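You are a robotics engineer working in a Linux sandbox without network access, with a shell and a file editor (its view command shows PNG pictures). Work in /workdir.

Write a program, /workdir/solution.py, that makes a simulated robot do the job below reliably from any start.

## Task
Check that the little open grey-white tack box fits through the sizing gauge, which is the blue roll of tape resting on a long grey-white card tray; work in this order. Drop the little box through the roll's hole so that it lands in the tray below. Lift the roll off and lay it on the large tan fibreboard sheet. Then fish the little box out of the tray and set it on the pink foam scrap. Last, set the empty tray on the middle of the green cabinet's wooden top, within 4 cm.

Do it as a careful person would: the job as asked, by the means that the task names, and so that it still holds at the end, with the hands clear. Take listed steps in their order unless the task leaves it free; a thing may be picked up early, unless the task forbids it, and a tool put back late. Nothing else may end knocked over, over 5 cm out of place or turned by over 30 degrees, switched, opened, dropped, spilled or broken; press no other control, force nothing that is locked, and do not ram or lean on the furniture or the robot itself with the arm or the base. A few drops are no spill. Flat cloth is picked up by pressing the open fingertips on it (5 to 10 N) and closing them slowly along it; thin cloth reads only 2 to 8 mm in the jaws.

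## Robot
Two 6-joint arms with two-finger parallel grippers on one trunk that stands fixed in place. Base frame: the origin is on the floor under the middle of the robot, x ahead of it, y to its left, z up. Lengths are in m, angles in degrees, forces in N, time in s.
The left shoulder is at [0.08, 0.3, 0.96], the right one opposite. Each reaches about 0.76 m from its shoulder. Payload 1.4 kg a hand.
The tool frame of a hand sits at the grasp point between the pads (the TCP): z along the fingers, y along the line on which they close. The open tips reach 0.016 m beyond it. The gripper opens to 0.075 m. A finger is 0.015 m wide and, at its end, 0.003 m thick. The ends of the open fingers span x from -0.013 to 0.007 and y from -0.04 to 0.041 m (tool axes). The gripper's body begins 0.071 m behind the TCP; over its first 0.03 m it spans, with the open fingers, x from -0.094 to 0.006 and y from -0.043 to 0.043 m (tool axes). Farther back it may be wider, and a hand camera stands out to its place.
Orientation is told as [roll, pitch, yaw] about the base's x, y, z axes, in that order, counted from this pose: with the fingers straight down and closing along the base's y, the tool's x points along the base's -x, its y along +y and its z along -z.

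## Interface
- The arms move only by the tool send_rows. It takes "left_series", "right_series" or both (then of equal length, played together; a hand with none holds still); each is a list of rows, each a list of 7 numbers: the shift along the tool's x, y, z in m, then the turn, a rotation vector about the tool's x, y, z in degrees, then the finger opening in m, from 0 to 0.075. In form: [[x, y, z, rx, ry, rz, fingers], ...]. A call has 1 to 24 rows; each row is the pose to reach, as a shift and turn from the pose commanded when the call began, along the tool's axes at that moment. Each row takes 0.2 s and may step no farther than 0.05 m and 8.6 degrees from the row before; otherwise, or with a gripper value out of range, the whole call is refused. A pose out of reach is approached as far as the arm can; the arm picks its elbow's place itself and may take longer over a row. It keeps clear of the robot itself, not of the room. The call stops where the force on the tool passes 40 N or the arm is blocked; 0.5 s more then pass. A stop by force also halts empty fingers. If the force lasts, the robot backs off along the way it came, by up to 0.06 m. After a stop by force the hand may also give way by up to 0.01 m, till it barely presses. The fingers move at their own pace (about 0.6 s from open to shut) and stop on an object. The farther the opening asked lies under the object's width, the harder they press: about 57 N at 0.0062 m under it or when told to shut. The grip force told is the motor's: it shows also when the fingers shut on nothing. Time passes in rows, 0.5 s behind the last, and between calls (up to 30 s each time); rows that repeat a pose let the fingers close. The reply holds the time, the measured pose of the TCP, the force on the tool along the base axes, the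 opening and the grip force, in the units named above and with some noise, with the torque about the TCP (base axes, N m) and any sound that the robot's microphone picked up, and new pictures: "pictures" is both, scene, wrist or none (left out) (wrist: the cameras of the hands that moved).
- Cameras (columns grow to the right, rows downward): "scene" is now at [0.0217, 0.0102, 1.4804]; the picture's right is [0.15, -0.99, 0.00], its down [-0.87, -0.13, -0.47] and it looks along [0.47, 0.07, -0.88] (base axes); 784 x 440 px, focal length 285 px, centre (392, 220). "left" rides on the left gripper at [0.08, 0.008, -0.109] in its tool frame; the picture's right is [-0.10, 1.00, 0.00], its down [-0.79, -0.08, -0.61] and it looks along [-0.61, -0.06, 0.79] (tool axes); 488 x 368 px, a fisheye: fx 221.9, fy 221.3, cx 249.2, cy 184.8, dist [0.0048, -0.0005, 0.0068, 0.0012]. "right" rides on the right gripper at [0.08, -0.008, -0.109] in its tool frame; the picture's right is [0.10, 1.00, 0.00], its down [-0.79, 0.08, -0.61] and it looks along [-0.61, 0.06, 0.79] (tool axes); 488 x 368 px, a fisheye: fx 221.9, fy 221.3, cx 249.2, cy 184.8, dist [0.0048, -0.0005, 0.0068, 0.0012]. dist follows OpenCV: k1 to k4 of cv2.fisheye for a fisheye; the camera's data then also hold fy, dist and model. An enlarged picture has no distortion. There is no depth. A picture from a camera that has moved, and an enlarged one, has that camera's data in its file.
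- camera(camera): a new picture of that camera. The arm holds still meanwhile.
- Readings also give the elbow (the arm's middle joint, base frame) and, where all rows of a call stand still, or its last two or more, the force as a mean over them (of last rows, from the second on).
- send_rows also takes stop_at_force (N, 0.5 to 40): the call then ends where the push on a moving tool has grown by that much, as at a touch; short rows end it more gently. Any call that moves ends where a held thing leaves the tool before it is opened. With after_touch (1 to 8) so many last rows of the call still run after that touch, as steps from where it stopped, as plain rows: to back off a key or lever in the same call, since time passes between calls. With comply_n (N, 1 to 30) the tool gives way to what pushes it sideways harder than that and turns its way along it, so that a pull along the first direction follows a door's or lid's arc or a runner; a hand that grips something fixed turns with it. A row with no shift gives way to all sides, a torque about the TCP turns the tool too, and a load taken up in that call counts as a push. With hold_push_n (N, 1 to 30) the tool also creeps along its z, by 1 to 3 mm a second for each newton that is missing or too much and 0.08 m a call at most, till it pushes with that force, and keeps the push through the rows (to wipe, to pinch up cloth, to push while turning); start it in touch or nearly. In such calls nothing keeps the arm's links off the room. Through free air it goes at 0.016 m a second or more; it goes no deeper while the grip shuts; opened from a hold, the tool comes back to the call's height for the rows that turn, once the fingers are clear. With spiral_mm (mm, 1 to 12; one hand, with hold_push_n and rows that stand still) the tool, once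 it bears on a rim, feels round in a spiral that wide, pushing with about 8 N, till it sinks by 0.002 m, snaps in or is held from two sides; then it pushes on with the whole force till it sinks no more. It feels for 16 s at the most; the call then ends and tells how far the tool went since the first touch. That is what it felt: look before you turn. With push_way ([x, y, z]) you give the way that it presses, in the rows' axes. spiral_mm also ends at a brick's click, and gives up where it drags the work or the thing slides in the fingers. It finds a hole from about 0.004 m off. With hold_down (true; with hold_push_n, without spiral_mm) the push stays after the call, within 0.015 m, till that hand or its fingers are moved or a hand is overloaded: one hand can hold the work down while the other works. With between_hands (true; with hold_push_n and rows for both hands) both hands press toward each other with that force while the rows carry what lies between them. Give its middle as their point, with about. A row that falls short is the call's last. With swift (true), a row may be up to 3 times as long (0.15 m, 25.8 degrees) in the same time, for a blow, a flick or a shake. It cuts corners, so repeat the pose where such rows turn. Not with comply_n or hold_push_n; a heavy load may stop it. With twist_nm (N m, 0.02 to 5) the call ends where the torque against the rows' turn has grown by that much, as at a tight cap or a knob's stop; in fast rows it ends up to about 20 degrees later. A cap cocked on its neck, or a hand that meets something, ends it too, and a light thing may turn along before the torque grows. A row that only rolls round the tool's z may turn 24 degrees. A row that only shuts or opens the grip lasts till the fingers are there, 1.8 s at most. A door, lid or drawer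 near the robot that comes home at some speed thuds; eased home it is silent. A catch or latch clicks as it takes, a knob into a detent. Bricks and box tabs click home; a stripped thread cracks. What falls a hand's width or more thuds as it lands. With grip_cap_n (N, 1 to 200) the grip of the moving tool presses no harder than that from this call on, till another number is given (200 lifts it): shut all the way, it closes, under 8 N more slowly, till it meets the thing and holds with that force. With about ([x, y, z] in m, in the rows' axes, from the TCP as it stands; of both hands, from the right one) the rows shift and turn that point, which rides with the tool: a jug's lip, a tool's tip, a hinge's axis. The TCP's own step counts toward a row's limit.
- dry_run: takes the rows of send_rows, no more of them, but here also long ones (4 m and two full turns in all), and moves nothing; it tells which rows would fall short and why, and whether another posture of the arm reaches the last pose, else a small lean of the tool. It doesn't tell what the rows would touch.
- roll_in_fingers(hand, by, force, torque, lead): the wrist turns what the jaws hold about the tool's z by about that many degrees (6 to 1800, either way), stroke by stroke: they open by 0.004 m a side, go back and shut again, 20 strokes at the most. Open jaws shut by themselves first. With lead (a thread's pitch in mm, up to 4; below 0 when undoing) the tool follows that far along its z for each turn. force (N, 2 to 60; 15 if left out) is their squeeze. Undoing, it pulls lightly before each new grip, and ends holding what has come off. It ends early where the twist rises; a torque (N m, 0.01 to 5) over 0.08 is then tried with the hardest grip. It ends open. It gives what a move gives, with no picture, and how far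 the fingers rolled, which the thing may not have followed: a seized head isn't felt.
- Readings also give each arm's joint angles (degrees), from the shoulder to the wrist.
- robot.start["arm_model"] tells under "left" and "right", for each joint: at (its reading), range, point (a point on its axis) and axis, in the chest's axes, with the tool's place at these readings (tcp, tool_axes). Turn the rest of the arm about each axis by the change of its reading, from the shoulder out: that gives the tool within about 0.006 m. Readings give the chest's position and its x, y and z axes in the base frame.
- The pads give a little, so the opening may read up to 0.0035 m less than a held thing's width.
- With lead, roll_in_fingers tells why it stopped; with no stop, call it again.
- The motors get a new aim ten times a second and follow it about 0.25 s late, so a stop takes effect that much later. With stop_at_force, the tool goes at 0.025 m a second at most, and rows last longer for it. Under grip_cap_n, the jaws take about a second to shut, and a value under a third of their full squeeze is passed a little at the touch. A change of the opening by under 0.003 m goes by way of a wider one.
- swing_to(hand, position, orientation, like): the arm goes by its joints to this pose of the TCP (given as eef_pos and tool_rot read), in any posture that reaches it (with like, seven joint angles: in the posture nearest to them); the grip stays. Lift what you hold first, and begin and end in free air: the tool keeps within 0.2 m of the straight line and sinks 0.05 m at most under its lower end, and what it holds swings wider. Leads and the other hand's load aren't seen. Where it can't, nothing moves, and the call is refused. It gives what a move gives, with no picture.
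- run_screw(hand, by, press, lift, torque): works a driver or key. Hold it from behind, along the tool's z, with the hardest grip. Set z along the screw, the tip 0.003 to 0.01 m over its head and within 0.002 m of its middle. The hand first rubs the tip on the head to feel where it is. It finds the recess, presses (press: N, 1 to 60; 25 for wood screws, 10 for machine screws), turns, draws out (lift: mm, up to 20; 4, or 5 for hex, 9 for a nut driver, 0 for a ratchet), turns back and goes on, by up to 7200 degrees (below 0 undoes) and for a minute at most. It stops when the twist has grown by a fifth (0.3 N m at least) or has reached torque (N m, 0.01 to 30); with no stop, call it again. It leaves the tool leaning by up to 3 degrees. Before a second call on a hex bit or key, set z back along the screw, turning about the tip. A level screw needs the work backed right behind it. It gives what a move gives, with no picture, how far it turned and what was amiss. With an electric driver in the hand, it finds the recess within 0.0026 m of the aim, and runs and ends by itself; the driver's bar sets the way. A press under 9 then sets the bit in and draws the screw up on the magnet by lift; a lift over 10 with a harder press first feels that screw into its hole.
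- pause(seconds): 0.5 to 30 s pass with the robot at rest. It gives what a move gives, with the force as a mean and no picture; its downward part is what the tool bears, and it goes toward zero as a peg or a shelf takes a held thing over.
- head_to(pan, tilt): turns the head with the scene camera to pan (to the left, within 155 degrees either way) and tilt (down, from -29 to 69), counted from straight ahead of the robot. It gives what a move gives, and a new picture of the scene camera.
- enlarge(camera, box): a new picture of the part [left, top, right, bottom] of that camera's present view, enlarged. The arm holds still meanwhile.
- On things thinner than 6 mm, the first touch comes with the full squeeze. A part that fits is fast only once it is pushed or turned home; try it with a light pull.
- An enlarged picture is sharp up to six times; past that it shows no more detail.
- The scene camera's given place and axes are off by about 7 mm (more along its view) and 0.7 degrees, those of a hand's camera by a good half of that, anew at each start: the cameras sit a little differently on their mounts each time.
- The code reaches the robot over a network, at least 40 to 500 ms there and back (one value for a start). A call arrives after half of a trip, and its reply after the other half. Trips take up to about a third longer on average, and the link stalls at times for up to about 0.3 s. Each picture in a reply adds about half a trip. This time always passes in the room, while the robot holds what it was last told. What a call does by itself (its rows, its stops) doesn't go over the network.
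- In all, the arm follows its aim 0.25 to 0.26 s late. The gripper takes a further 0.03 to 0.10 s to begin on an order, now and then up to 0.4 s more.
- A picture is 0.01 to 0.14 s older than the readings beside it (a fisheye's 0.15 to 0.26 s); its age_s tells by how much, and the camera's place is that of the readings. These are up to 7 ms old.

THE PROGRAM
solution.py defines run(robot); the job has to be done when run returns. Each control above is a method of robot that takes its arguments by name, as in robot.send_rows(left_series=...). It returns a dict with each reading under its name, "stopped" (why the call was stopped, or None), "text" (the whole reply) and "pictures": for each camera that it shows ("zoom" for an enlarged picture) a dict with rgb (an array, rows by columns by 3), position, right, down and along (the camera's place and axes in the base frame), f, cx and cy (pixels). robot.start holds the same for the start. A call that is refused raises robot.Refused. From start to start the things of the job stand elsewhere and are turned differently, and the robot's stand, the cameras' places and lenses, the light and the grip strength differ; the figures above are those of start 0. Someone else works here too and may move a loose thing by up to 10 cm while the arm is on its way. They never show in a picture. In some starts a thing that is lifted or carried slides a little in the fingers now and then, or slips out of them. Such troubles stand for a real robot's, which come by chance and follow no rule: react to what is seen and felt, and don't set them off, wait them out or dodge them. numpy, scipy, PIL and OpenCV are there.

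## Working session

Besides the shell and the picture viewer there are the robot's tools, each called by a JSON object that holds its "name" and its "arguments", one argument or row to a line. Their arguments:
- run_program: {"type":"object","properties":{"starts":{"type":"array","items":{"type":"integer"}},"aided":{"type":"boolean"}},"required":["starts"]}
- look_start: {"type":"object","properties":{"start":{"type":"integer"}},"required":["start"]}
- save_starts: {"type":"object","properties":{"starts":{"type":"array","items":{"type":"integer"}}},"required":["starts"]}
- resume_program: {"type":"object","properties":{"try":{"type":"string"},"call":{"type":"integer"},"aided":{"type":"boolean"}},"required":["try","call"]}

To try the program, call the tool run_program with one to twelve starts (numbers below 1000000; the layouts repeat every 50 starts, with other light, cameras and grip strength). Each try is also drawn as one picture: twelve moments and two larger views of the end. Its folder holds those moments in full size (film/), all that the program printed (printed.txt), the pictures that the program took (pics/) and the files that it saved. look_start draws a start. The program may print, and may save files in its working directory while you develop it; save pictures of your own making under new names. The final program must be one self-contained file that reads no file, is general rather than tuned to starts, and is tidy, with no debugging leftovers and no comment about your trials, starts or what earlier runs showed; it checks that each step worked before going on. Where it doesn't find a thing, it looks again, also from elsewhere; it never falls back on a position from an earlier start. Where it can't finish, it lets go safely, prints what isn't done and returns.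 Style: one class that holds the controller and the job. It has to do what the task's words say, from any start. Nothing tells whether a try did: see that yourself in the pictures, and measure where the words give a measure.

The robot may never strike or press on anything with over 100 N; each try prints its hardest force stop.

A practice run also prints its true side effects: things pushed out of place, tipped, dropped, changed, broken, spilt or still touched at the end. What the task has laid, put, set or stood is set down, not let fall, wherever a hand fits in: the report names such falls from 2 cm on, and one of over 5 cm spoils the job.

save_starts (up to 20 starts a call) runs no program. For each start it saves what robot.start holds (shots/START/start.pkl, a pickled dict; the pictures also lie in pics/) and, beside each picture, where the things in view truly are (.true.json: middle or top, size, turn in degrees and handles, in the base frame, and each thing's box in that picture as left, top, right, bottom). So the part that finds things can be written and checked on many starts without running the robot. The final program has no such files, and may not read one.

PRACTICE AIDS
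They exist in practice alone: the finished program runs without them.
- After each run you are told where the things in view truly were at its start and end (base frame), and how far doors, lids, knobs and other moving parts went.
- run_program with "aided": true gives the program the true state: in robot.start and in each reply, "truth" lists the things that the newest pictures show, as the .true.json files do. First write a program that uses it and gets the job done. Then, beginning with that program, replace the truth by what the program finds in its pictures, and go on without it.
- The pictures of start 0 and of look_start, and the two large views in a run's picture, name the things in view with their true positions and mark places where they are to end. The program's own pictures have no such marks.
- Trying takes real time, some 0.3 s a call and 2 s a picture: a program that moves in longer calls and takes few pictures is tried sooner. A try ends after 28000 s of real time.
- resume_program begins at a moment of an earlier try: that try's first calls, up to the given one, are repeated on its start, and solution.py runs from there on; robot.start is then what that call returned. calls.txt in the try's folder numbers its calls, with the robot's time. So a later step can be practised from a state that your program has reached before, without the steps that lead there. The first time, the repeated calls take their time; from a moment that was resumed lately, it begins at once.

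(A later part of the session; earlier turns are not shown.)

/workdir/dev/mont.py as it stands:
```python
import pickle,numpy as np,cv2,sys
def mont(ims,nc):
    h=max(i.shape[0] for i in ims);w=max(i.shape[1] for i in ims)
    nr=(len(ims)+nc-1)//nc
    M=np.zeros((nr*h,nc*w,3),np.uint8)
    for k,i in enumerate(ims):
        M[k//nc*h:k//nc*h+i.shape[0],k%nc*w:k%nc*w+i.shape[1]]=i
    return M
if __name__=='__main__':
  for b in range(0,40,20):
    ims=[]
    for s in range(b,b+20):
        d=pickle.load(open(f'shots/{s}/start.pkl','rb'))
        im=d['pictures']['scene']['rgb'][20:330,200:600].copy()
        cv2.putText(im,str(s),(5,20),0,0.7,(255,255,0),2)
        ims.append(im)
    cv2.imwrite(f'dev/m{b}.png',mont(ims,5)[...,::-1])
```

View /workdir/dev/a.png

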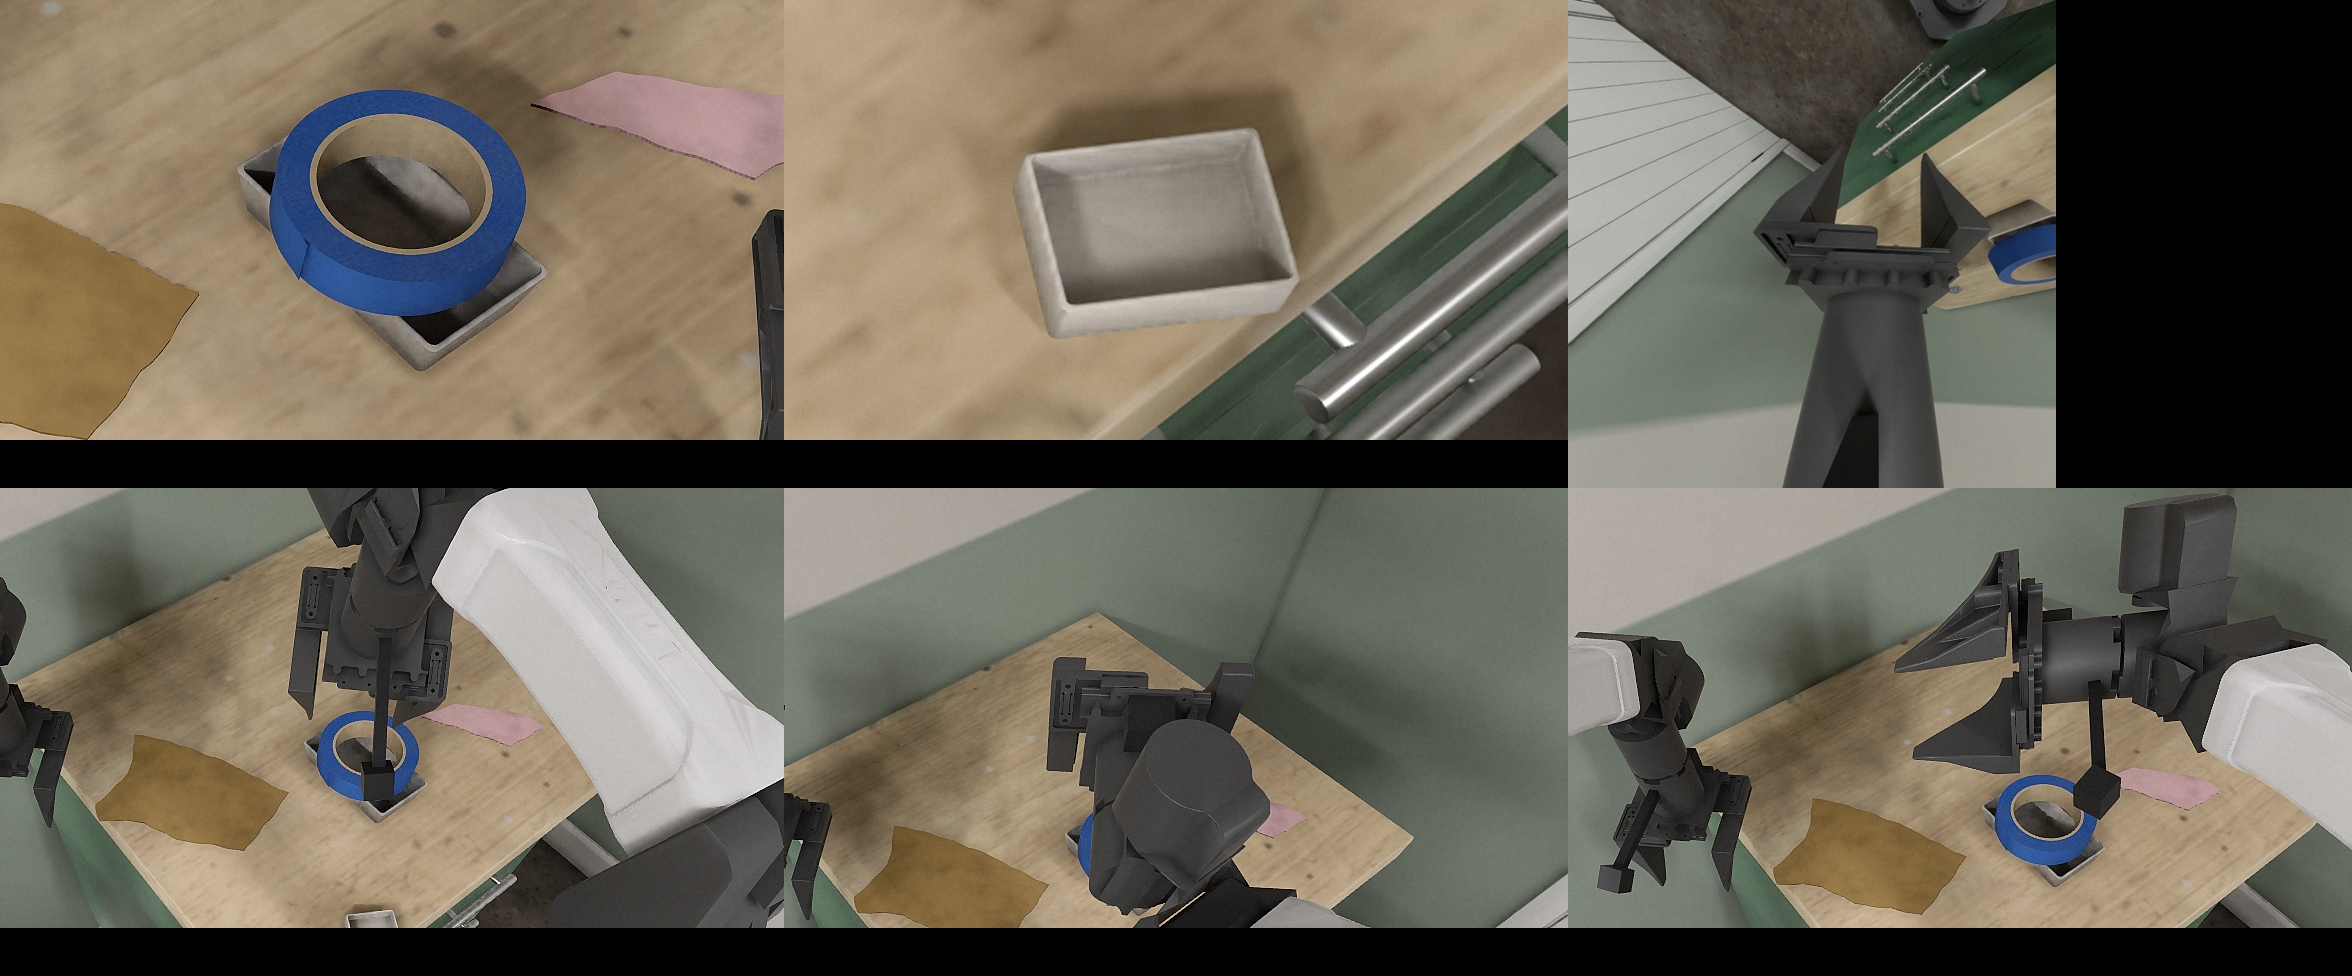

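```bash
cd /workdir; cat > dev/lib.py <<'E'
import numpy as np, cv2, pickle
from scipy.spatial.transform import Rotation as Rot
SIDE={'left':1.0,'right':-1.0}
def pose(p,R):
    T=np.eye(4);T[:3,:3]=R;T[:3,3]=p;return T
DOWN=np.diag([-1.,1.,-1.])
def rz(a):
    c,s=np.cos(a),np.sin(a);return np.array([[c,-s,0],[s,c,0],[0,0,1.]])
def ry(a):
    c,s=np.cos(a),np.sin(a);return np.array([[c,0,s],[0,1,0],[-s,0,c]])
def toolR(head,tilt): return rz(np.radians(head))@ry(-np.radians(tilt))@DOWN
def readpose(r,h): return pose(r[h+'_eef_pos'],Rot.from_euler('xyz',r[h+'_tool_rot'],degrees=True).as_matrix()@DOWN)
def rpy(R): return list(Rot.from_matrix(R@DOWN).as_euler('xyz',degrees=True))
def ik(h,T):
    T=np.asarray(T);R=T[...,:3,:3];p=T[...,:3,3]
    W=p+R@np.array([-0.0440,0,-0.1664])-np.array([0.06,0.3*SIDE[h],0.96])
    az=np.arctan2(W[...,1],W[...,0]);rad=np.hypot(W[...,0],W[...,1])-0.02
    c,s=np.cos(az),np.sin(az)
    loc=lambda v:(v[...,0]*c+v[...,1]*s,-v[...,0]*s+v[...,1]*c,v[...,2])
    zr,zt,zz=loc(R[...,2]);xr,xt,xz=loc(R[...,0]);yr,yt,yz=loc(R[...,1])
    el=np.arctan2(zz,zr);b=np.arcsin(np.clip(zt,-1,1))
    jr,jz=rad-0.074*np.cos(el),W[...,2]-0.074*np.sin(el)
    D=np.hypot(jr,jz);L1,L2=0.264,0.2522
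    bend=np.arccos(np.clip((D*D-L1*L1-L2*L2)/(2*L1*L2),-1,1))
    up=np.arctan2(jz,jr)+np.arctan2(L2*np.sin(bend),L1+L2*np.cos(bend))
    nr,nz=np.sin(el),-np.cos(el)
    roll=np.arctan2(yr*nr+yz*nz,xr*nr+xz*nz)
    d=np.degrees
    return np.stack([d(az),90-d(up),d(bend)+13.76,d(up-bend-el)-13.76,d(b),d(roll)],-1),L1+L2-D
class Arm:
    def __init__(s,robot):
        s.robot=robot;s.last=robot.start;s.log=[]
        s.cmd={h:readpose(robot.start,h) for h in SIDE};s.gap={h:0.075 for h in SIDE}
    def at(s,h): return readpose(s.last,h)
    def keep(s,tag,r):
        s.log.append((tag,r))
        if 'left_eef_pos' in r: s.last=r
        return r
    def move(s,h,T,gap=None,step=0.03,turn=7,hold=0,**kw):
        if gap is not None: s.gap[h]=gap
        while True:
            D=np.linalg.inv(s.cmd[h])@T
            rv=Rot.from_matrix(D[:3,:3]).as_rotvec(degrees=True)
            n=int(max(1,np.ceil(np.linalg.norm(D[:3,3])/step),np.ceil(np.linalg.norm(rv)/turn)))
            m=min(n,24-hold)
            rows=[[*(D[:3,3]*k/n),*(rv*k/n),s.gap[h]] for k in range(1,m+1)]
            rows+=[rows[-1]]*hold
            r=s.keep('move',s.robot.send_rows(**{h+'_series':[[float(x) for x in w] for w in rows]},**kw))
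            s.cmd[h]=s.cmd[h]@pose(rows[-1][:3],Rot.from_rotvec(rows[-1][3:6],degrees=True).as_matrix())
            if r['stopped']:
                print('stopped',r['stopped']);s.cmd[h]=s.at(h);return r
            if m==n: return r
    def err(s,h,T):
        A=s.at(h);return np.round((A[:3,3]-T[:3,3])*1e3,1),np.round(Rot.from_matrix(A[:3,:3]@T[:3,:3].T).as_rotvec(degrees=True),1)
    def save(s): pickle.dump(s.log,open('log.pkl','wb'))
def project(c,P):
    d=(np.asarray(P)-c['position'])@np.array([c['right'],c['down'],c['along']]).T
    if c.get('model')=='fisheye':
        r=np.hypot(d[...,0],d[...,1])+1e-12;t=np.arctan2(r,d[...,2]);k=c['dist']
        g=t*(1+k[0]*t**2+k[1]*t**4+k[2]*t**6+k[3]*t**8)/r
        return np.stack([c['cx']+c['f']*g*d[...,0],c['cy']+c['fy']*g*d[...,1]],-1)
    return np.stack([c['cx']+c['f']*d[...,0]/d[...,2],c['cy']+c['f']*d[...,1]/d[...,2]],-1)
E
python3 - <<'E'
import sys;sys.path.insert(0,'/workdir/dev')
from lib import *
np.set_printoptions(precision=2,suppress=True)
for n,r in pickle.load(open('/workdir/runs/004_start0/log.pkl','rb')):
    if 'right_eef_pos' in r:
        print(ik('right',readpose(r,'right')),r['right_joint angles'])
print(ik('left',readpose(r:=pickle.load(open('/workdir/shots/29/start.pkl','rb')),'left')),r['left_joint angles'])
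E
cat > solution.py <<'E'
import sys;sys.path.insert(0,'/workdir/dev')
from lib import *
def run(robot):
    a=Arm(robot)
    def zoom(cam,c,P,m=4):
        uv=project(c,P);lo=uv.min(0)-m;hi=uv.max(0)+m;H,W=c['rgb'].shape[:2]
        return a.keep('zoom_'+cam,robot.enlarge(camera=cam,box=[int(max(0,lo[0])),int(max(0,lo[1])),int(min(W,hi[0])),int(min(H,hi[1]))]))
    sc=robot.start['pictures']['scene']
    for h in SIDE:
        T=a.cmd[h].copy();T[2,3]=0.96;a.move(h,T)
        T=pose([0.33,0.3*SIDE[h],1.0],toolR(0,25));a.move(h,T,pictures='both');print(h,a.err(h,T),a.last[h+'_elbow'],a.last[h+'_joint angles'])
    h='right'
    for g in [0.04,0.0,0.075]:
        a.move(h,a.cmd[h],gap=g,pictures='wrist');print(a.last['right_finger_gap'],a.last['right_grip_force'])
        a.keep('tips',robot.enlarge(camera=h,box=[150,100,330,280]))
    # side views of the fingers
    p=np.array([0.45,0.02,1.1]);v=p-sc['position'];v/=np.linalg.norm(v)
    z=np.array([0,1.,0]);z-=v*(v@z);z/=np.linalg.norm(z)
    for k,R in enumerate([np.c_[np.cross(-v,z),-v,z],np.c_[v,np.cross(z,v),z],np.c_[-v,np.cross(z,-v),z]]):
        print(ik(h,pose(p,R)))
        try: r=a.keep('sw',robot.swing_to(hand=h,position=list(p),orientation=rpy(R)))
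        except robot.Refused as e: print(e);continue
        a.cmd[h]=pose(p,R)
        A=a.at(h)
        zoom('scene',sc,A[:3,3]+np.array([[x,y,zz] for x in(-0.1,0.11) for y in (-.06,.06) for zz in(0.025,-0.15)])@A[:3,:3].T)
    T=pose([0.33,-0.3,1.0],toolR(0,25));a.keep('sw',robot.swing_to(hand=h,position=list(T[:3,3]),orientation=rpy(T[:3,:3])));a.cmd[h]=T
    box=np.array([0.31,-0.107,0.878]);roll=np.array([0.514,-0.09,0.915])
    for p,dz,hd,tl,rad in [(box,0.10,15,15,.035),(box,0.05,15,15,.035),(box,0.05,15,35,.035),(box,0.10,45,20,.035),(roll,0.10,45,30,.075),(roll,0.05,45,30,.075),(roll,0.05,45,45,.075),(roll,0.05,0,20,.075)]:
        T=pose(p+[0,0,dz],toolR(hd,tl));print(np.round(ik(h,T)[0]));a.move(h,T);print(a.err(h,T),a.last['right_force'])
        for k in range(2):
            C=a.cmd[h].copy();C[:3,3]+=T[:3,3]-a.at(h)[:3,3];a.move(h,C,pictures='wrist' if k else 'none');print('   ',a.err(h,T),a.last['right_force'])
        zoom(h,a.last['pictures'][h],p+np.array([[x,y,0] for x in(-rad,rad) for y in(-rad,rad)]))
    a.save()
E
```

```text
(array([ 0.37, 24.87, 68.79, 86.03, -0.4 ,  0.43]), np.float64(0.058365117137462286)) [0.4, 24.9, 0.0, 68.8, 86.0, 90.4, -0.4]
(array([ 36.22,  32.61,  47.  ,  75.16, -16.8 , -31.88]), np.float64(0.021551795615311065)) [36.2, 32.5, 0.0, 47.2, 75.0, 106.8, 31.8]
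(array([ 48.57,   0.95, 121.14, -46.39, -47.55,  10.89]), np.float64(0.2103827358448288)) [48.5, 0.9, 0.0, 121.1, -46.3, 137.5, -10.8]
(array([ 25.97,  18.4 ,  85.9 ,   6.91,  62.26, -70.13]), np.float64(0.09890592001924148)) [26.0, 18.3, 0.0, 86.0, 6.8, 27.7, 70.1]
(array([ 0.24, 21.  , 68.53, 61.77,  0.39, -0.21]), np.float64(0.0578085017493703)) [-0.3, 21.0, 0.0, 68.6, 61.7, 90.4, -0.2]
```

{"name": "run_program", "arguments": {
  "starts": [0]
}}

```text
start 0: the program ran to its end; ended at 58 s after 48 calls; force stops 0; side effects: none; picture: runs/005_start0/film.png
truly, at the start (base frame, m): small tack box middle [0.31, -0.107, 0.878], turned 105.0 degrees; white card tray middle [0.514, -0.09, 0.885], turned -135.0 degrees; masking tape middle [0.514, -0.09, 0.912], turned -135.0 degrees; tan fibreboard sheet middle [0.457, 0.122, 0.871], turned 62.0 degrees; pink foam offcut middle [0.625, -0.24, 0.871], turned -135.0 degrees; green cabinet worktop top [0.607, -0.03, 0.87], turned -45.0 degrees; top green cabinet drawer middle [0.56, -0.076, 0.744], slid to 0.0 (shut 0.0, open 0.445); second green cabinet drawer middle [0.56, -0.076, 0.609], slid to 0.0 (shut 0.0, open 0.445); packet of tacks middle [0.797, -0.09, 0.873], turned -135.0 degrees
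truly, at the end (base frame, m): small tack box middle [0.31, -0.107, 0.878], turned 105.0 degrees; white card tray middle [0.514, -0.09, 0.885], turned -135.0 degrees; masking tape middle [0.514, -0.09, 0.912], turned -135.0 degrees; tan fibreboard sheet middle [0.457, 0.122, 0.871], turned 62.0 degrees; pink foam offcut middle [0.625, -0.24, 0.871], turned -135.0 degrees; green cabinet worktop top [0.607, -0.03, 0.87], turned -45.0 degrees; top green cabinet drawer middle [0.56, -0.076, 0.744], slid to 0.0 (shut 0.0, open 0.445); packet of tacks middle [0.797, -0.09, 0.873], turned -135.0 degrees; second green cabinet drawer middle [0.56, -0.076, 0.609], slid to 0.0 (shut 0.0, open 0.445)
truly, parts that move: top green cabinet drawer slides from 0 (shut) to 445 (open) mm: 0 at the start, 0 to 0 on the way, 0 at the end; second green cabinet drawer slides from 0 (shut) to 445 (open) mm: 0 at the start, 0 to 0 on the way, 0 at the end
 0.0
0.0 43.8
0.075 0.1
(array([ 20.03201241,  25.18832966,  94.78820378, -31.945074  ,
        70.69027132, -43.46399936]), np.float64(0.12368610276810649))
(array([ 23.05207428,  13.46601063, 111.59849285, -36.7778349 ,
        67.67176001,  46.80894208]), np.float64(0.17687698653703054))
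(array([  19.96212682,   31.07900863,  101.03125291,  -44.08567886,
         70.76011553, -133.47128448]), np.float64(0.1425151772565098))
it found no way there; nothing moved
[ 38.   6.  98.  62.  -6. -22.]
(array([ 0.1, -0.2,  0.1]), array([ 0.3, -0.2, -0.1])) [-1.3, -4.9, -2.4]
    (array([ 0. , -0.1,  0.1]), array([ 0.4, -0.2, -0. ])) [-2.2, -3.3, -1.5]
    (array([ 0. , -0.1,  0.2]), array([ 0.4, -0.2, -0. ])) [-1.8, -2.3, -1.8]
[ 38.   7. 109.  51.  -6. -22.]
(array([0.4, 0.6, 4.2]), array([ 0.5, -0.4, -0.1])) [0.7, 0.4, 1.5]
    (array([-0.3,  0.2,  0.1]), array([ 0.4, -0.3, -0.1])) [0.2, -0.8, 1.8]
    (array([-0.1, -0.1,  0.1]), array([ 0.4, -0.3, -0.1])) [-0.1, 0.2, 2.7]
[ 43.  -9. 128.  29. -15. -23.]
(array([-0.1, -0.1, -1.2]), array([-0.1,  0.7,  0.1])) [5.0, 2.4, 2.1]
    (array([ 0.1, -0.1, -0.7]), array([0. , 0.6, 0.1])) [2.4, 0.5, 0.1]
    (array([ 0.1, -0.1, -0.7]), array([0. , 0.6, 0.1])) [3.1, 1.4, 0.2]
[ 37.   1. 104.  55.   3.   7.]
(array([-0.4,  0.2, -0.4]), array([-0.1, -0.3, -0.1])) [1.2, 3.0, 1.5]
    (array([-0.1, -0.7, -0.6]), array([-0.2, -0.2, -0.1])) [-2.6, -1.0, -0.9]
    (array([-0.1, -0.5, -0.6]), array([-0.1, -0.3, -0.1])) [-2.7, -1.6, -1.4]
[23. 38. 47. 66. 11. 19.]
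(array([-1.5,  1.8,  4. ]), array([-0. , -0.7, -0.4])) [-11.9, -4.1, -6.6]
    (array([-0.3,  0.3,  2.2]), array([-0.1, -0.6, -0.4])) [-7.9, -2.2, -1.9]
    (array([ 0. , -0.7, -1.3]), array([-0.2, -0.4, -0.4])) [0.4, 0.7, 1.3]
[23. 35. 64. 53. 11. 19.]
(array([-1.1, -0.4, -4.9]), array([-0.6,  0.6, -0.4])) [10.0, 5.4, 3.8]
    (array([-1.6,  0.4, -1. ]), array([-0.6,  0.4, -0.2])) [-8.4, -3.6, -4.8]
    (array([1.4, 0.2, 4.7]), array([-0.3, -0.1, -0.3])) [-9.7, -2.1, -4.2]
[21. 22. 90. 26. 17. 18.]
(array([-0.8,  0.7, -5.3]), array([-0.9,  0.6,  0.4])) [-0.3, -0.5, -0.6]
    (array([-1.4, -0.8, -5. ]), array([-1. ,  0.9,  0.3])) [-1.3, 0.4, -3.7]
    (array([1.3, 0.3, 3.4]), array([-0.8,  0.4,  0.3])) [-1.3, 0.6, -2.3]
[ 26.  50.  35.  76.  -8. -24.]
(array([-0.3, -1.9,  1. ]), array([ 0.5, -0.1,  0.2])) [-12.6, -6.4, -5.9]
    (array([ 0. , -0.1,  3.1]), array([ 0.7, -0.4,  0.1])) [-1.7, -1.7, 0.0]
    (array([0.1, 0.6, 1.5]), array([ 0.7, -0.4,  0.1])) [2.8, 0.1, 2.8]
```

```bash
cd /workdir/runs/005_start0; head -8 printed.txt; ls pics/*.png | tr '\n' ' '; python3 - <<'E'
import sys;sys.path.insert(0,'/workdir/dev')
from lib import *
from mont import mont
L=pickle.load(open('log.pkl','rb'))
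ims=[];A=None
for n,r in L:
    if 'right_eef_pos' in r: A=readpose(r,'right')
    if n=='zoom_scene':
        c=r['pictures']['zoom'];im=cv2.resize(c['rgb'],None,fx=1,fy=1).copy()
        im=(255*(im/255.)**0.6).astype(np.uint8)
        k=len(ims)
        for i in range(-10,11,2):
            for j in range(-14,3,2):
                P=[i*.01,0.0375,j*.01] if k==0 else [0.0,i*.01,j*.01]
                u=project(c,A[:3,:3]@P+A[:3,3]);cv2.circle(im,(int(u[0]),int(u[1])),1 if (i or j) else 3,(255,0,0),-1)
        ims.append(im)
cv2.imwrite('/workdir/dev/a.png',mont(ims,2)[...,::-1])
ims=[r['pictures']['zoom']['rgb'] for n,r in L if n in('zoom_right','tips')]
cv2.imwrite('/workdir/dev/b.png',mont(ims,4)[...,::-1])
E
```

```text
left (array([1.5, 0.7, 2.2]), array([ 0.2,  0.2, -0. ])) [0.0189, 0.3, 1.217] [0.0, -13.3, 0.0, 112.1, 56.4, 90.2, -0.2]
right (array([0. , 0.5, 0.5]), array([-0.2,  0.4,  0.2])) [0.018, -0.3001, 1.217] [0.2, -13.5, 0.0, 112.6, 56.4, 90.2, -0.1]
0.04 0.0
0.0 43.8
0.075 0.1
(array([ 20.03201241,  25.18832966,  94.78820378, -31.945074  ,
        70.69027132, -43.46399936]), np.float64(0.12368610276810649))
(array([ 23.05207428,  13.46601063, 111.59849285, -36.7778349 ,
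pics/000_left.png pics/000_right.png pics/000_scene.png pics/002_left.png pics/002_scene.png pics/004_right.png pics/004_scene.png pics/005_right.png pics/006_zoom.png pics/007_right.png pics/008_zoom.png pics/009_right.png pics/011_zoom.png pics/013_zoom.png pics/015_zoom.png pics/022_right.png pics/023_zoom.png pics/026_right.png pics/028_zoom.png pics/031_right.png pics/032_zoom.png pics/036_right.png pics/037_zoom.png pics/041_right.png pics/042_zoom.png pics/046_right.png pics/047_zoom.png pics/050_right.png pics/052_zoom.png pics/055_right.png pics/057_zoom.png 
```

View /workdir/dev/a.png

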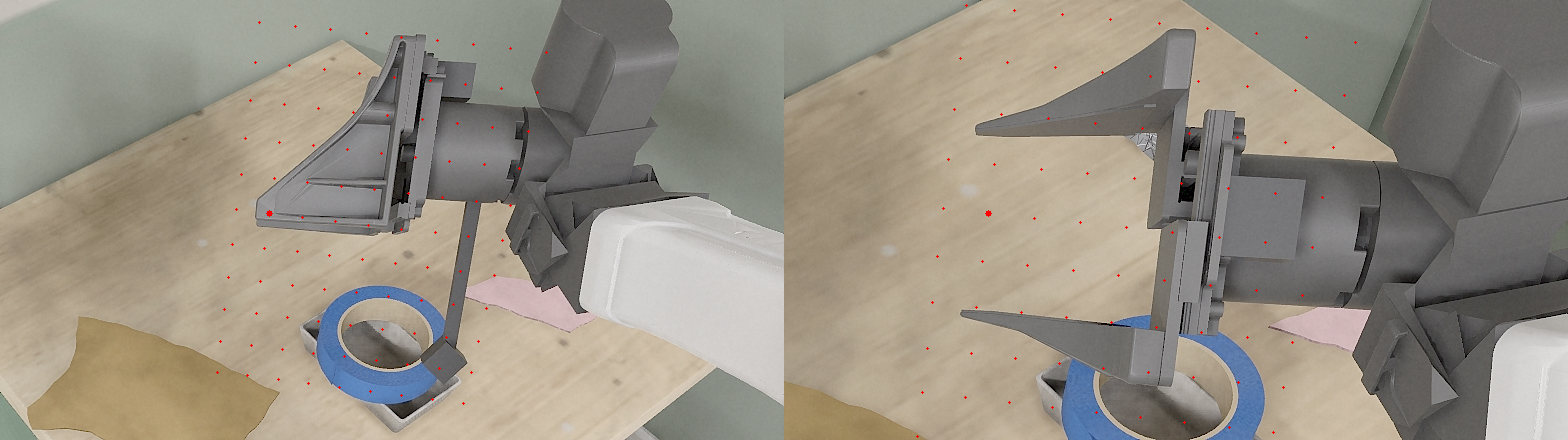

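View /workdir/dev/b.png

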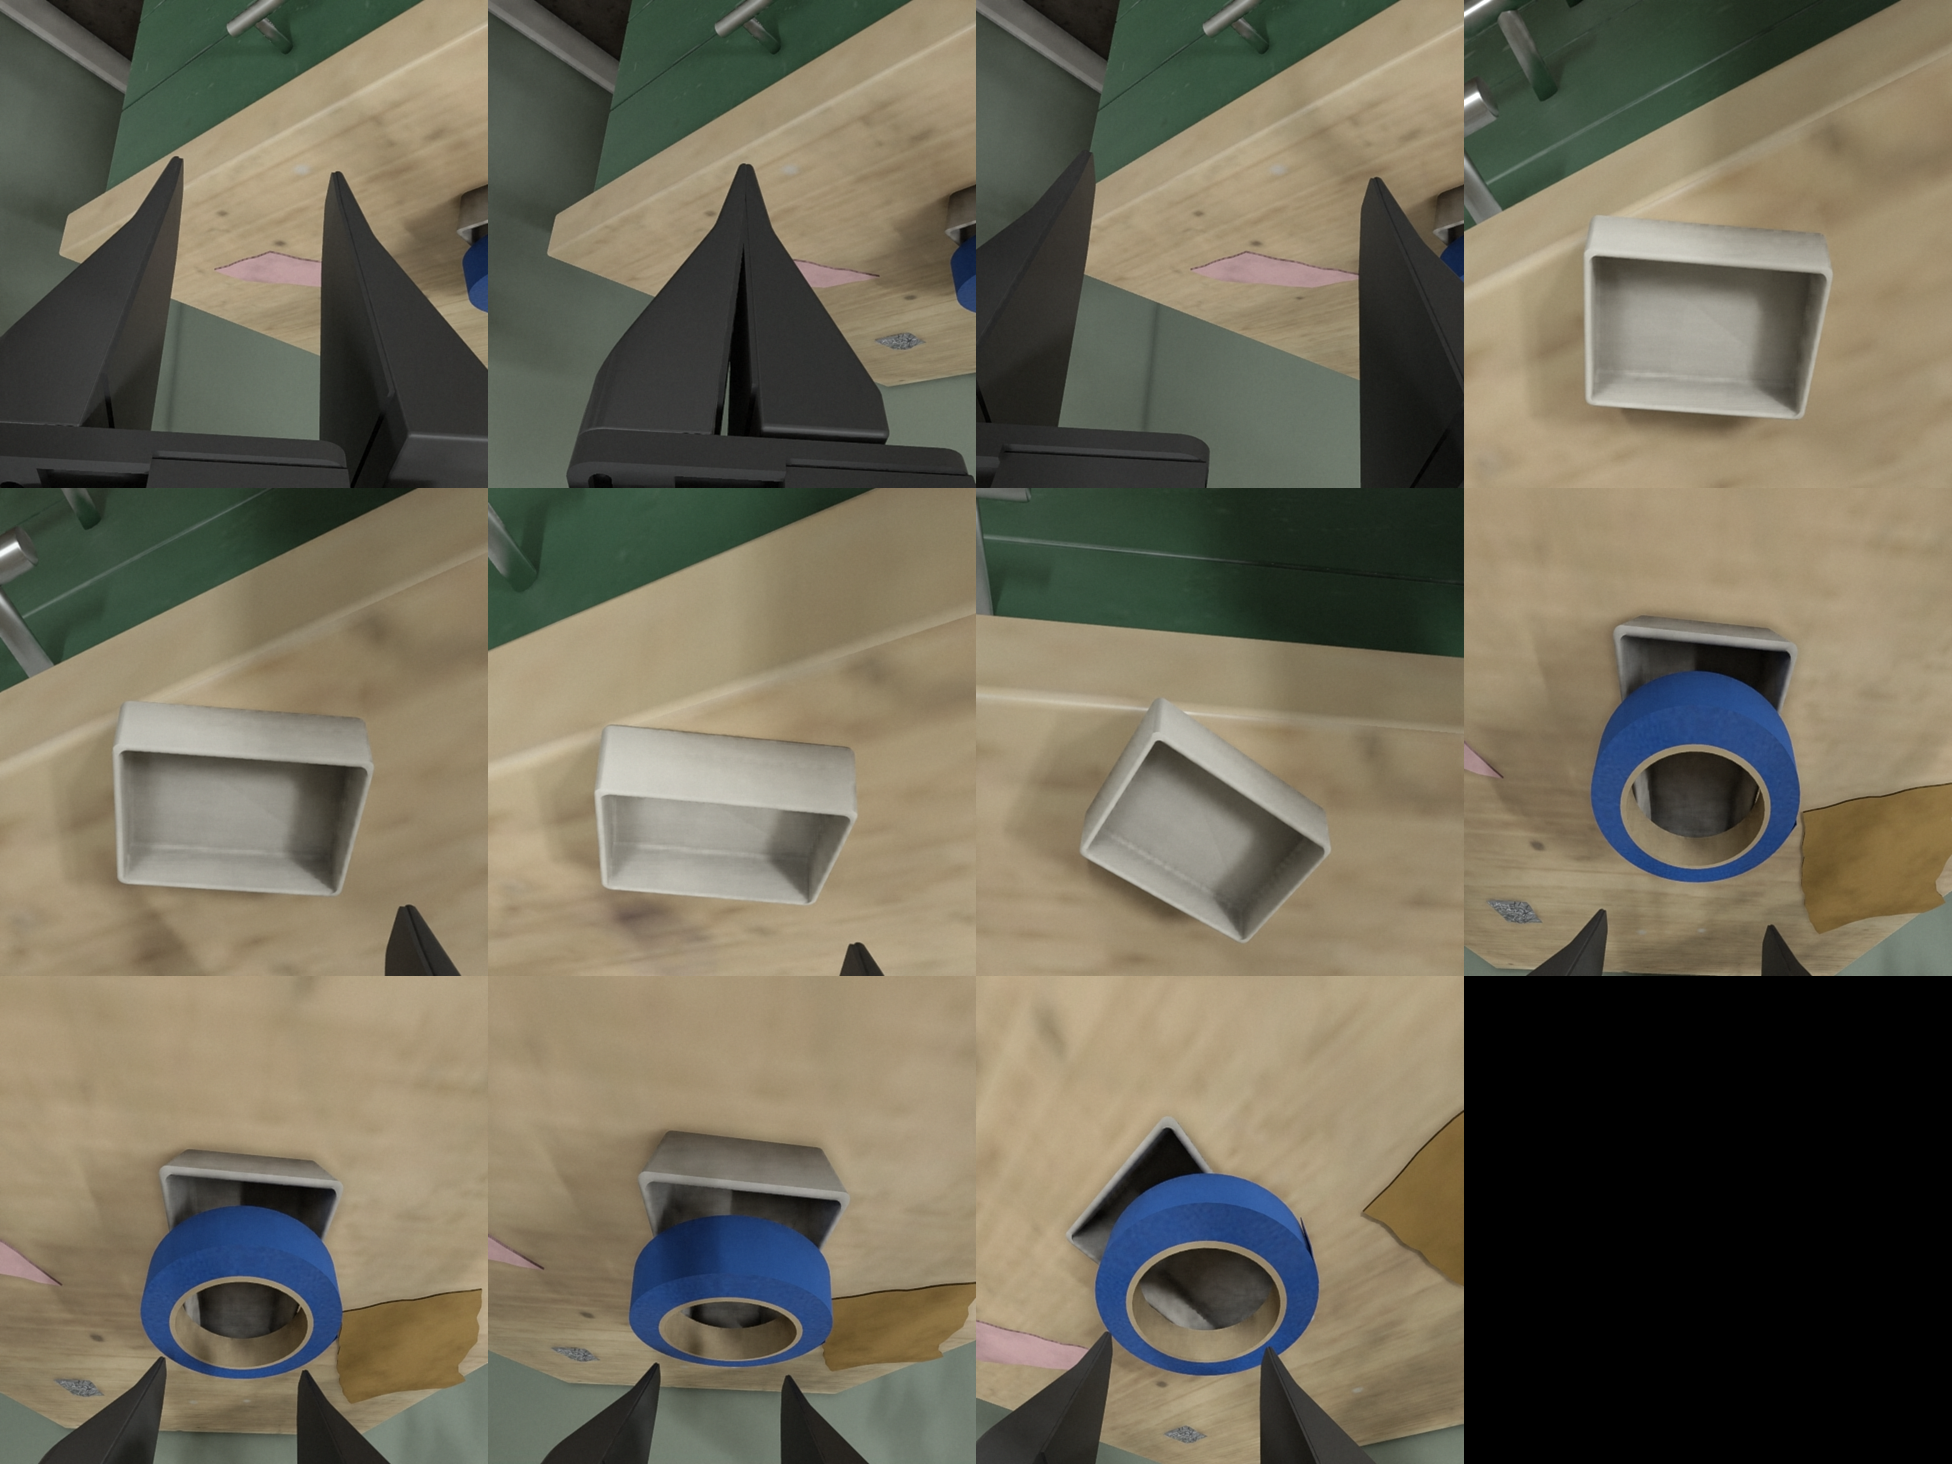

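```bash
cd /workdir; cat > dev/vis.py <<'E'
from lib import *
def rays(c,uv):
    uv=np.asarray(uv,float)
    x=(uv[...,0]-c['cx'])/c['f'];y=(uv[...,1]-c['cy'])/c.get('fy',c['f'])
    if c.get('model')=='fisheye':
        td=np.hypot(x,y)+1e-12;t=td.copy();k=c['dist']
        for _ in range(4): t=td/(1+k[0]*t**2+k[1]*t**4+k[2]*t**6+k[3]*t**8)
        d=np.stack([x/td*np.sin(t),y/td*np.sin(t),np.cos(t)],-1)
    else: d=np.stack([x,y,np.ones_like(x)],-1)
    return d@np.array([c['right'],c['down'],c['along']])
def channels(rgb,sig=1.0):
    L=np.log(cv2.GaussianBlur(rgb.astype(np.float32),(0,0),sig)+12)
    return np.dstack([L.mean(2),L[...,0]-L[...,2],(L[...,0]+L[...,2])/2-L[...,1]])
def ap(T,P): return P@T[:3,:3].T+T[:3,3]
def seg(a,b,n,trim=0.1):
    a,b=np.array(a,float),np.array(b,float);t=np.linspace(trim,1-trim,n)[:,None]
    return a+(b-a)*t,np.tile((b-a)/np.linalg.norm(b-a),(n,1))
# edge kinds: 0 outline at rim, 1 inner rim, 2 lower outline, 3 blue outline, 4 core
def carton(L,W,H,t,eye):
    E=[];C=np.array([[1,-1],[1,1],[-1,1],[-1,-1]])*[L/2,W/2]
    N=np.array([[1,0],[0,1],[-1,0],[0,-1]]);Ci=C-np.sign(C)*t
    front=[(eye[:2]-C[i])@N[i]>0.004 for i in range(4)]
    for i in range(4):
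        j=(i+1)%4
        E.append((*seg([*Ci[i],H],[*Ci[j],H],16),1))
        if front[i]: E.append((*seg([*C[i],0],[*C[j],0],16),2))
        else: E.append((*seg([*C[i],H],[*C[j],H],16),0))
    return np.vstack([e[0] for e in E]),np.vstack([e[1] for e in E]),np.concatenate([[e[2]]*len(e[0]) for e in E])
def ring(Ro,Rc,H,eye):
    a=np.linspace(0,2*np.pi,72,endpoint=False);u=np.c_[np.cos(a),np.sin(a),0*a];t=np.c_[-np.sin(a),np.cos(a),0*a]
    front=u@eye>Ro
    return np.vstack([u*Ro+np.outer(~front,[0,0,H]),u*Rc+[0,0,H]]),np.vstack([t,t]),np.r_[[3]*72,[4]*72]
def response(g,kind):
    l,w,p=g[...,0],g[...,1],g[...,2];k=kind.reshape(-1,*[1]*(l.ndim-1))
    ch=2*np.maximum(w,0)+2*np.maximum(p,0)
    return np.select([k==0,k==1,k==2,k==3,k==4],[np.maximum(-l,0)+ch,np.maximum(l,0),0.7*np.abs(l)+ch,np.maximum(w,0)*.3,np.maximum(-w,0)*.3])
def normals(c,T,P,D):
    uv=project(c,ap(T,P));t=project(c,ap(T,P+1e-4*D))-uv;t/=np.linalg.norm(t,axis=1,keepdims=True)
    return uv,np.c_[-t[:,1],t[:,0]]
def nudge(T,d):
    return pose(T[:3,3]+d[:3],Rot.from_rotvec(d[3:6]).as_matrix()@T[:3,:3])
def measure(c,F,T,model,r):
    P,D,K=model(ap(np.linalg.inv(T),c['position']));uv,n=normals(c,T,P,D)
    o=np.arange(-r-1,r+2);S=(uv[:,None]+o[None,:,None]*n[:,None]).astype(np.float32)
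    V=cv2.remap(F,S[...,0],S[...,1],cv2.INTER_LINEAR,borderMode=cv2.BORDER_REPLICATE)
    Rz=response((V[:,2:]-V[:,:-2])/2,K);o=o[1:-1]
    i=np.clip((Rz*np.exp(-0.5*(o/r)**2)).argmax(1),1,len(o)-2);a=np.arange(len(P))
    y0,y1,y2=Rz[a,i-1],Rz[a,i],Rz[a,i+1]
    off=o[i]+np.clip(0.5*(y2-y0)/np.maximum(2*y1-y0-y2,1e-6),-1,1)
    return P,K,uv+off[:,None]*n,n,np.minimum(y1/0.03,1)*(y1>0.006)
def refine(c,F,T,model,rs=(10,10,6,6,4,3,3),sig=(1,1,.02,.1,.1,1)):
    T0=T.copy();sig=np.array(sig)
    for r in rs:
        P,K,q,n,w=measure(c,F,T,model,r)
        for _ in range(3):
            res=lambda T:((project(c,ap(T,P))-q)*n).sum(1)
            e=res(T);J=np.stack([(res(nudge(T,d))-e)/1e-5 for d in np.eye(6)*1e-5],1)
            W=w/(1+(e/(0.25*r))**2)/4
            d0=np.r_[T[:3,3]-T0[:3,3],Rot.from_matrix(T[:3,:3]@T0[:3,:3].T).as_rotvec()]
            T=nudge(T,-np.linalg.solve(J.T@(J*W[:,None])+np.diag(sig**-2.),J.T@(W*e)+d0/sig**2))
    e=res(T)
    return T,(P,K,q,n,w,e)
def search(c,F,T,model,yaws,dz,R):
    s=2;G=cv2.resize(F,None,fx=1/s,fy=1/s,interpolation=cv2.INTER_AREA)
    gx,gy=np.gradient(G,axis=1),np.gradient(G,axis=0);cache={};r=int(R/s);pad=r+2
    def plane(k,b):
        if (k,b) not in cache:
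            a=b*np.pi/8;m=response((gx*np.cos(a)+gy*np.sin(a))[None],np.array([k]))[0]
            m=cv2.dilate(np.minimum(m/0.06,1).astype(np.float32),np.ones((3,3)))
            cache[k,b]=np.pad(m,pad)
        return cache[k,b]
    best=(-1,)
    for y in yaws:
      for z in dz:
        v=T[:3,3]-c['position']
        T1=pose(c['position']+v*(1+z),T[:3,:3]@rz(np.radians(y)))
        P,D,K=model(ap(np.linalg.inv(T1),c['position']));uv,n=normals(c,T1,P[::2],D[::2])
        acc=np.zeros((2*r+1,2*r+1),np.float32)
        for (u,w),nn,k in zip(np.round(uv/s).astype(int),n,K[::2]):
            if 0<=u<G.shape[1] and 0<=w<G.shape[0]:
                acc+=plane(k,int(round(np.arctan2(nn[1],nn[0])*8/np.pi))%16)[w+2:w+2*r+3,u+2:u+2*r+3]
        j,i=np.unravel_index(acc.argmax(),acc.shape)
        if acc[j,i]/len(uv)>best[0]: best=(acc[j,i]/len(uv),T1,np.array([i-r,j-r])*s)
    sc,T1,sh=best;v=T1[:3,3]-c['position'];d=rays(c,project(c,T1[:3,3])+sh)
    Q=Rot.align_vectors([d],[v])[0].as_matrix()
    return pose(c['position']+Q@v,Q@T1[:3,:3]),sc
def draw(c,T,m):
    P,K,q,n,w,e=m;im=c['rgb'].copy()
    for u,ww,ee in zip(project(c,ap(T,P)),w,e): cv2.circle(im,(int(round(u[0])),int(round(u[1]))),1,(0,255,0) if ww>0 and abs(ee)<1.5 else (255,0,0),-1)
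    return im
E
cat > dev/t1.py <<'E'
from vis import *
from mont import mont
np.set_printoptions(precision=1,suppress=True,linewidth=150)
L=pickle.load(open('/workdir/runs/005_start0/log.pkl','rb'));ims=[];k=0
for n,r in L:
    if 'right_eef_pos' in r: A=readpose(r,'right');q=r['right_joint angles']
    if n=='zoom_right':
        c=r['pictures']['zoom'];F=channels(c['rgb'])
        if k<4: T0=pose([.31,-.107,.87],rz(np.radians(105)));mod=lambda e:carton(.05,.036,.016,.0015,e)
        else: T0=pose([.514,-.09,.9],np.eye(3));mod=lambda e:ring(.056,.041,.025,e)
        k+=1
        T,sc=search(c,F,T0,mod,[-6,0,6] if k<5 else [0],[-.08,-.04,0,.04,.08],100)
        T,m=refine(c,F,T,mod);ims.append(draw(c,T,m))
        E=T0@np.linalg.inv(T)
        print(k,round(float(sc),2),'obj',(T[:3,3]-T0[:3,3])*1e3,'rot',Rot.from_matrix(E[:3,:3]).as_rotvec(degrees=True),'tcp',(ap(E,A[:3,3])-A[:3,3])*1e3,'rms',np.array([np.median(m[5][m[1]==j]) for j in np.unique(m[1])]),np.median(abs(m[5])).round(2),round(c['f']),q)
cv2.imwrite('/workdir/dev/b.png',mont(ims,4)[...,::-1])
E
cd dev; time python3 t1.py
```

```text
1 0.95 obj [3.3 3.1 4.4] rot [-0.6  2.7 -1.3] tcp [ 1.6 -2.  -4.4] rms [ 0.1 -0.1  3. ] 0.2 896 [37.6, 5.1, 0.0, 98.9, 61.8, 95.6, 22.0]
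2 0.93 obj [1.4 2.9 4.5] rot [-0.4  2.6 -1.2] tcp [ 0.9 -2.4 -4.4] rms [ 0.1 -0.2  3. ] 0.2 772 [37.6, 6.2, 0.0, 109.2, 50.3, 95.6, 22.1]
3 0.92 obj [-0.1  3.8  8.6] rot [-0.9  2.7 -0.7] tcp [ 2.4 -3.  -8.6] rms [ 0.1 -0.4  3. ] 0.42 693 [42.4, -8.2, 0.0, 127.8, 29.1, 104.9, 23.1]
4 0.95 obj [7.9 3.7 5.1] rot [-1.4  3.1 -1.1] tcp [-2.4 -1.2 -4.7] rms [ 0.1 -0.2  0.8] 0.34 784 [37.4, 0.5, 0.0, 104.5, 55.0, 87.8, -7.1]
5 1.0 obj [11.5  1.9  3.8] rot [-0.   3.3 12.5] tcp [-4.3 -3.6 -3.4] rms [-3.7 -3.8] 3.82 307 [22.9, 37.6, 0.0, 48.8, 65.1, 79.6, -19.1]
6 1.0 obj [6.7 0.9 6.5] rot [ 0.5  3.3 -7.4] tcp [-3.2 -1.  -6.3] rms [ 0.2 -1.2] 0.64 260 [23.0, 35.5, 0.0, 62.4, 53.9, 79.7, -19.1]
7 1.0 obj [7.1 1.3 8.1] rot [  0.6   3.3 -10.9] tcp [-3.8 -1.2 -7.9] rms [-0.7 -1.3] 1.21 240 [20.9, 23.1, 0.0, 87.3, 28.0, 73.5, -18.2]
8 1.0 obj [4.9 3.5 2.9] rot [1.2 2.7 2.7] tcp [-1.7 -5.  -2.8] rms [-2.8 -3.2] 3.22 294 [25.5, 49.4, 0.0, 36.9, 75.0, 98.0, 24.1]
real	0m1.140s
user	0m1.003s
sys	0m0.200s
```

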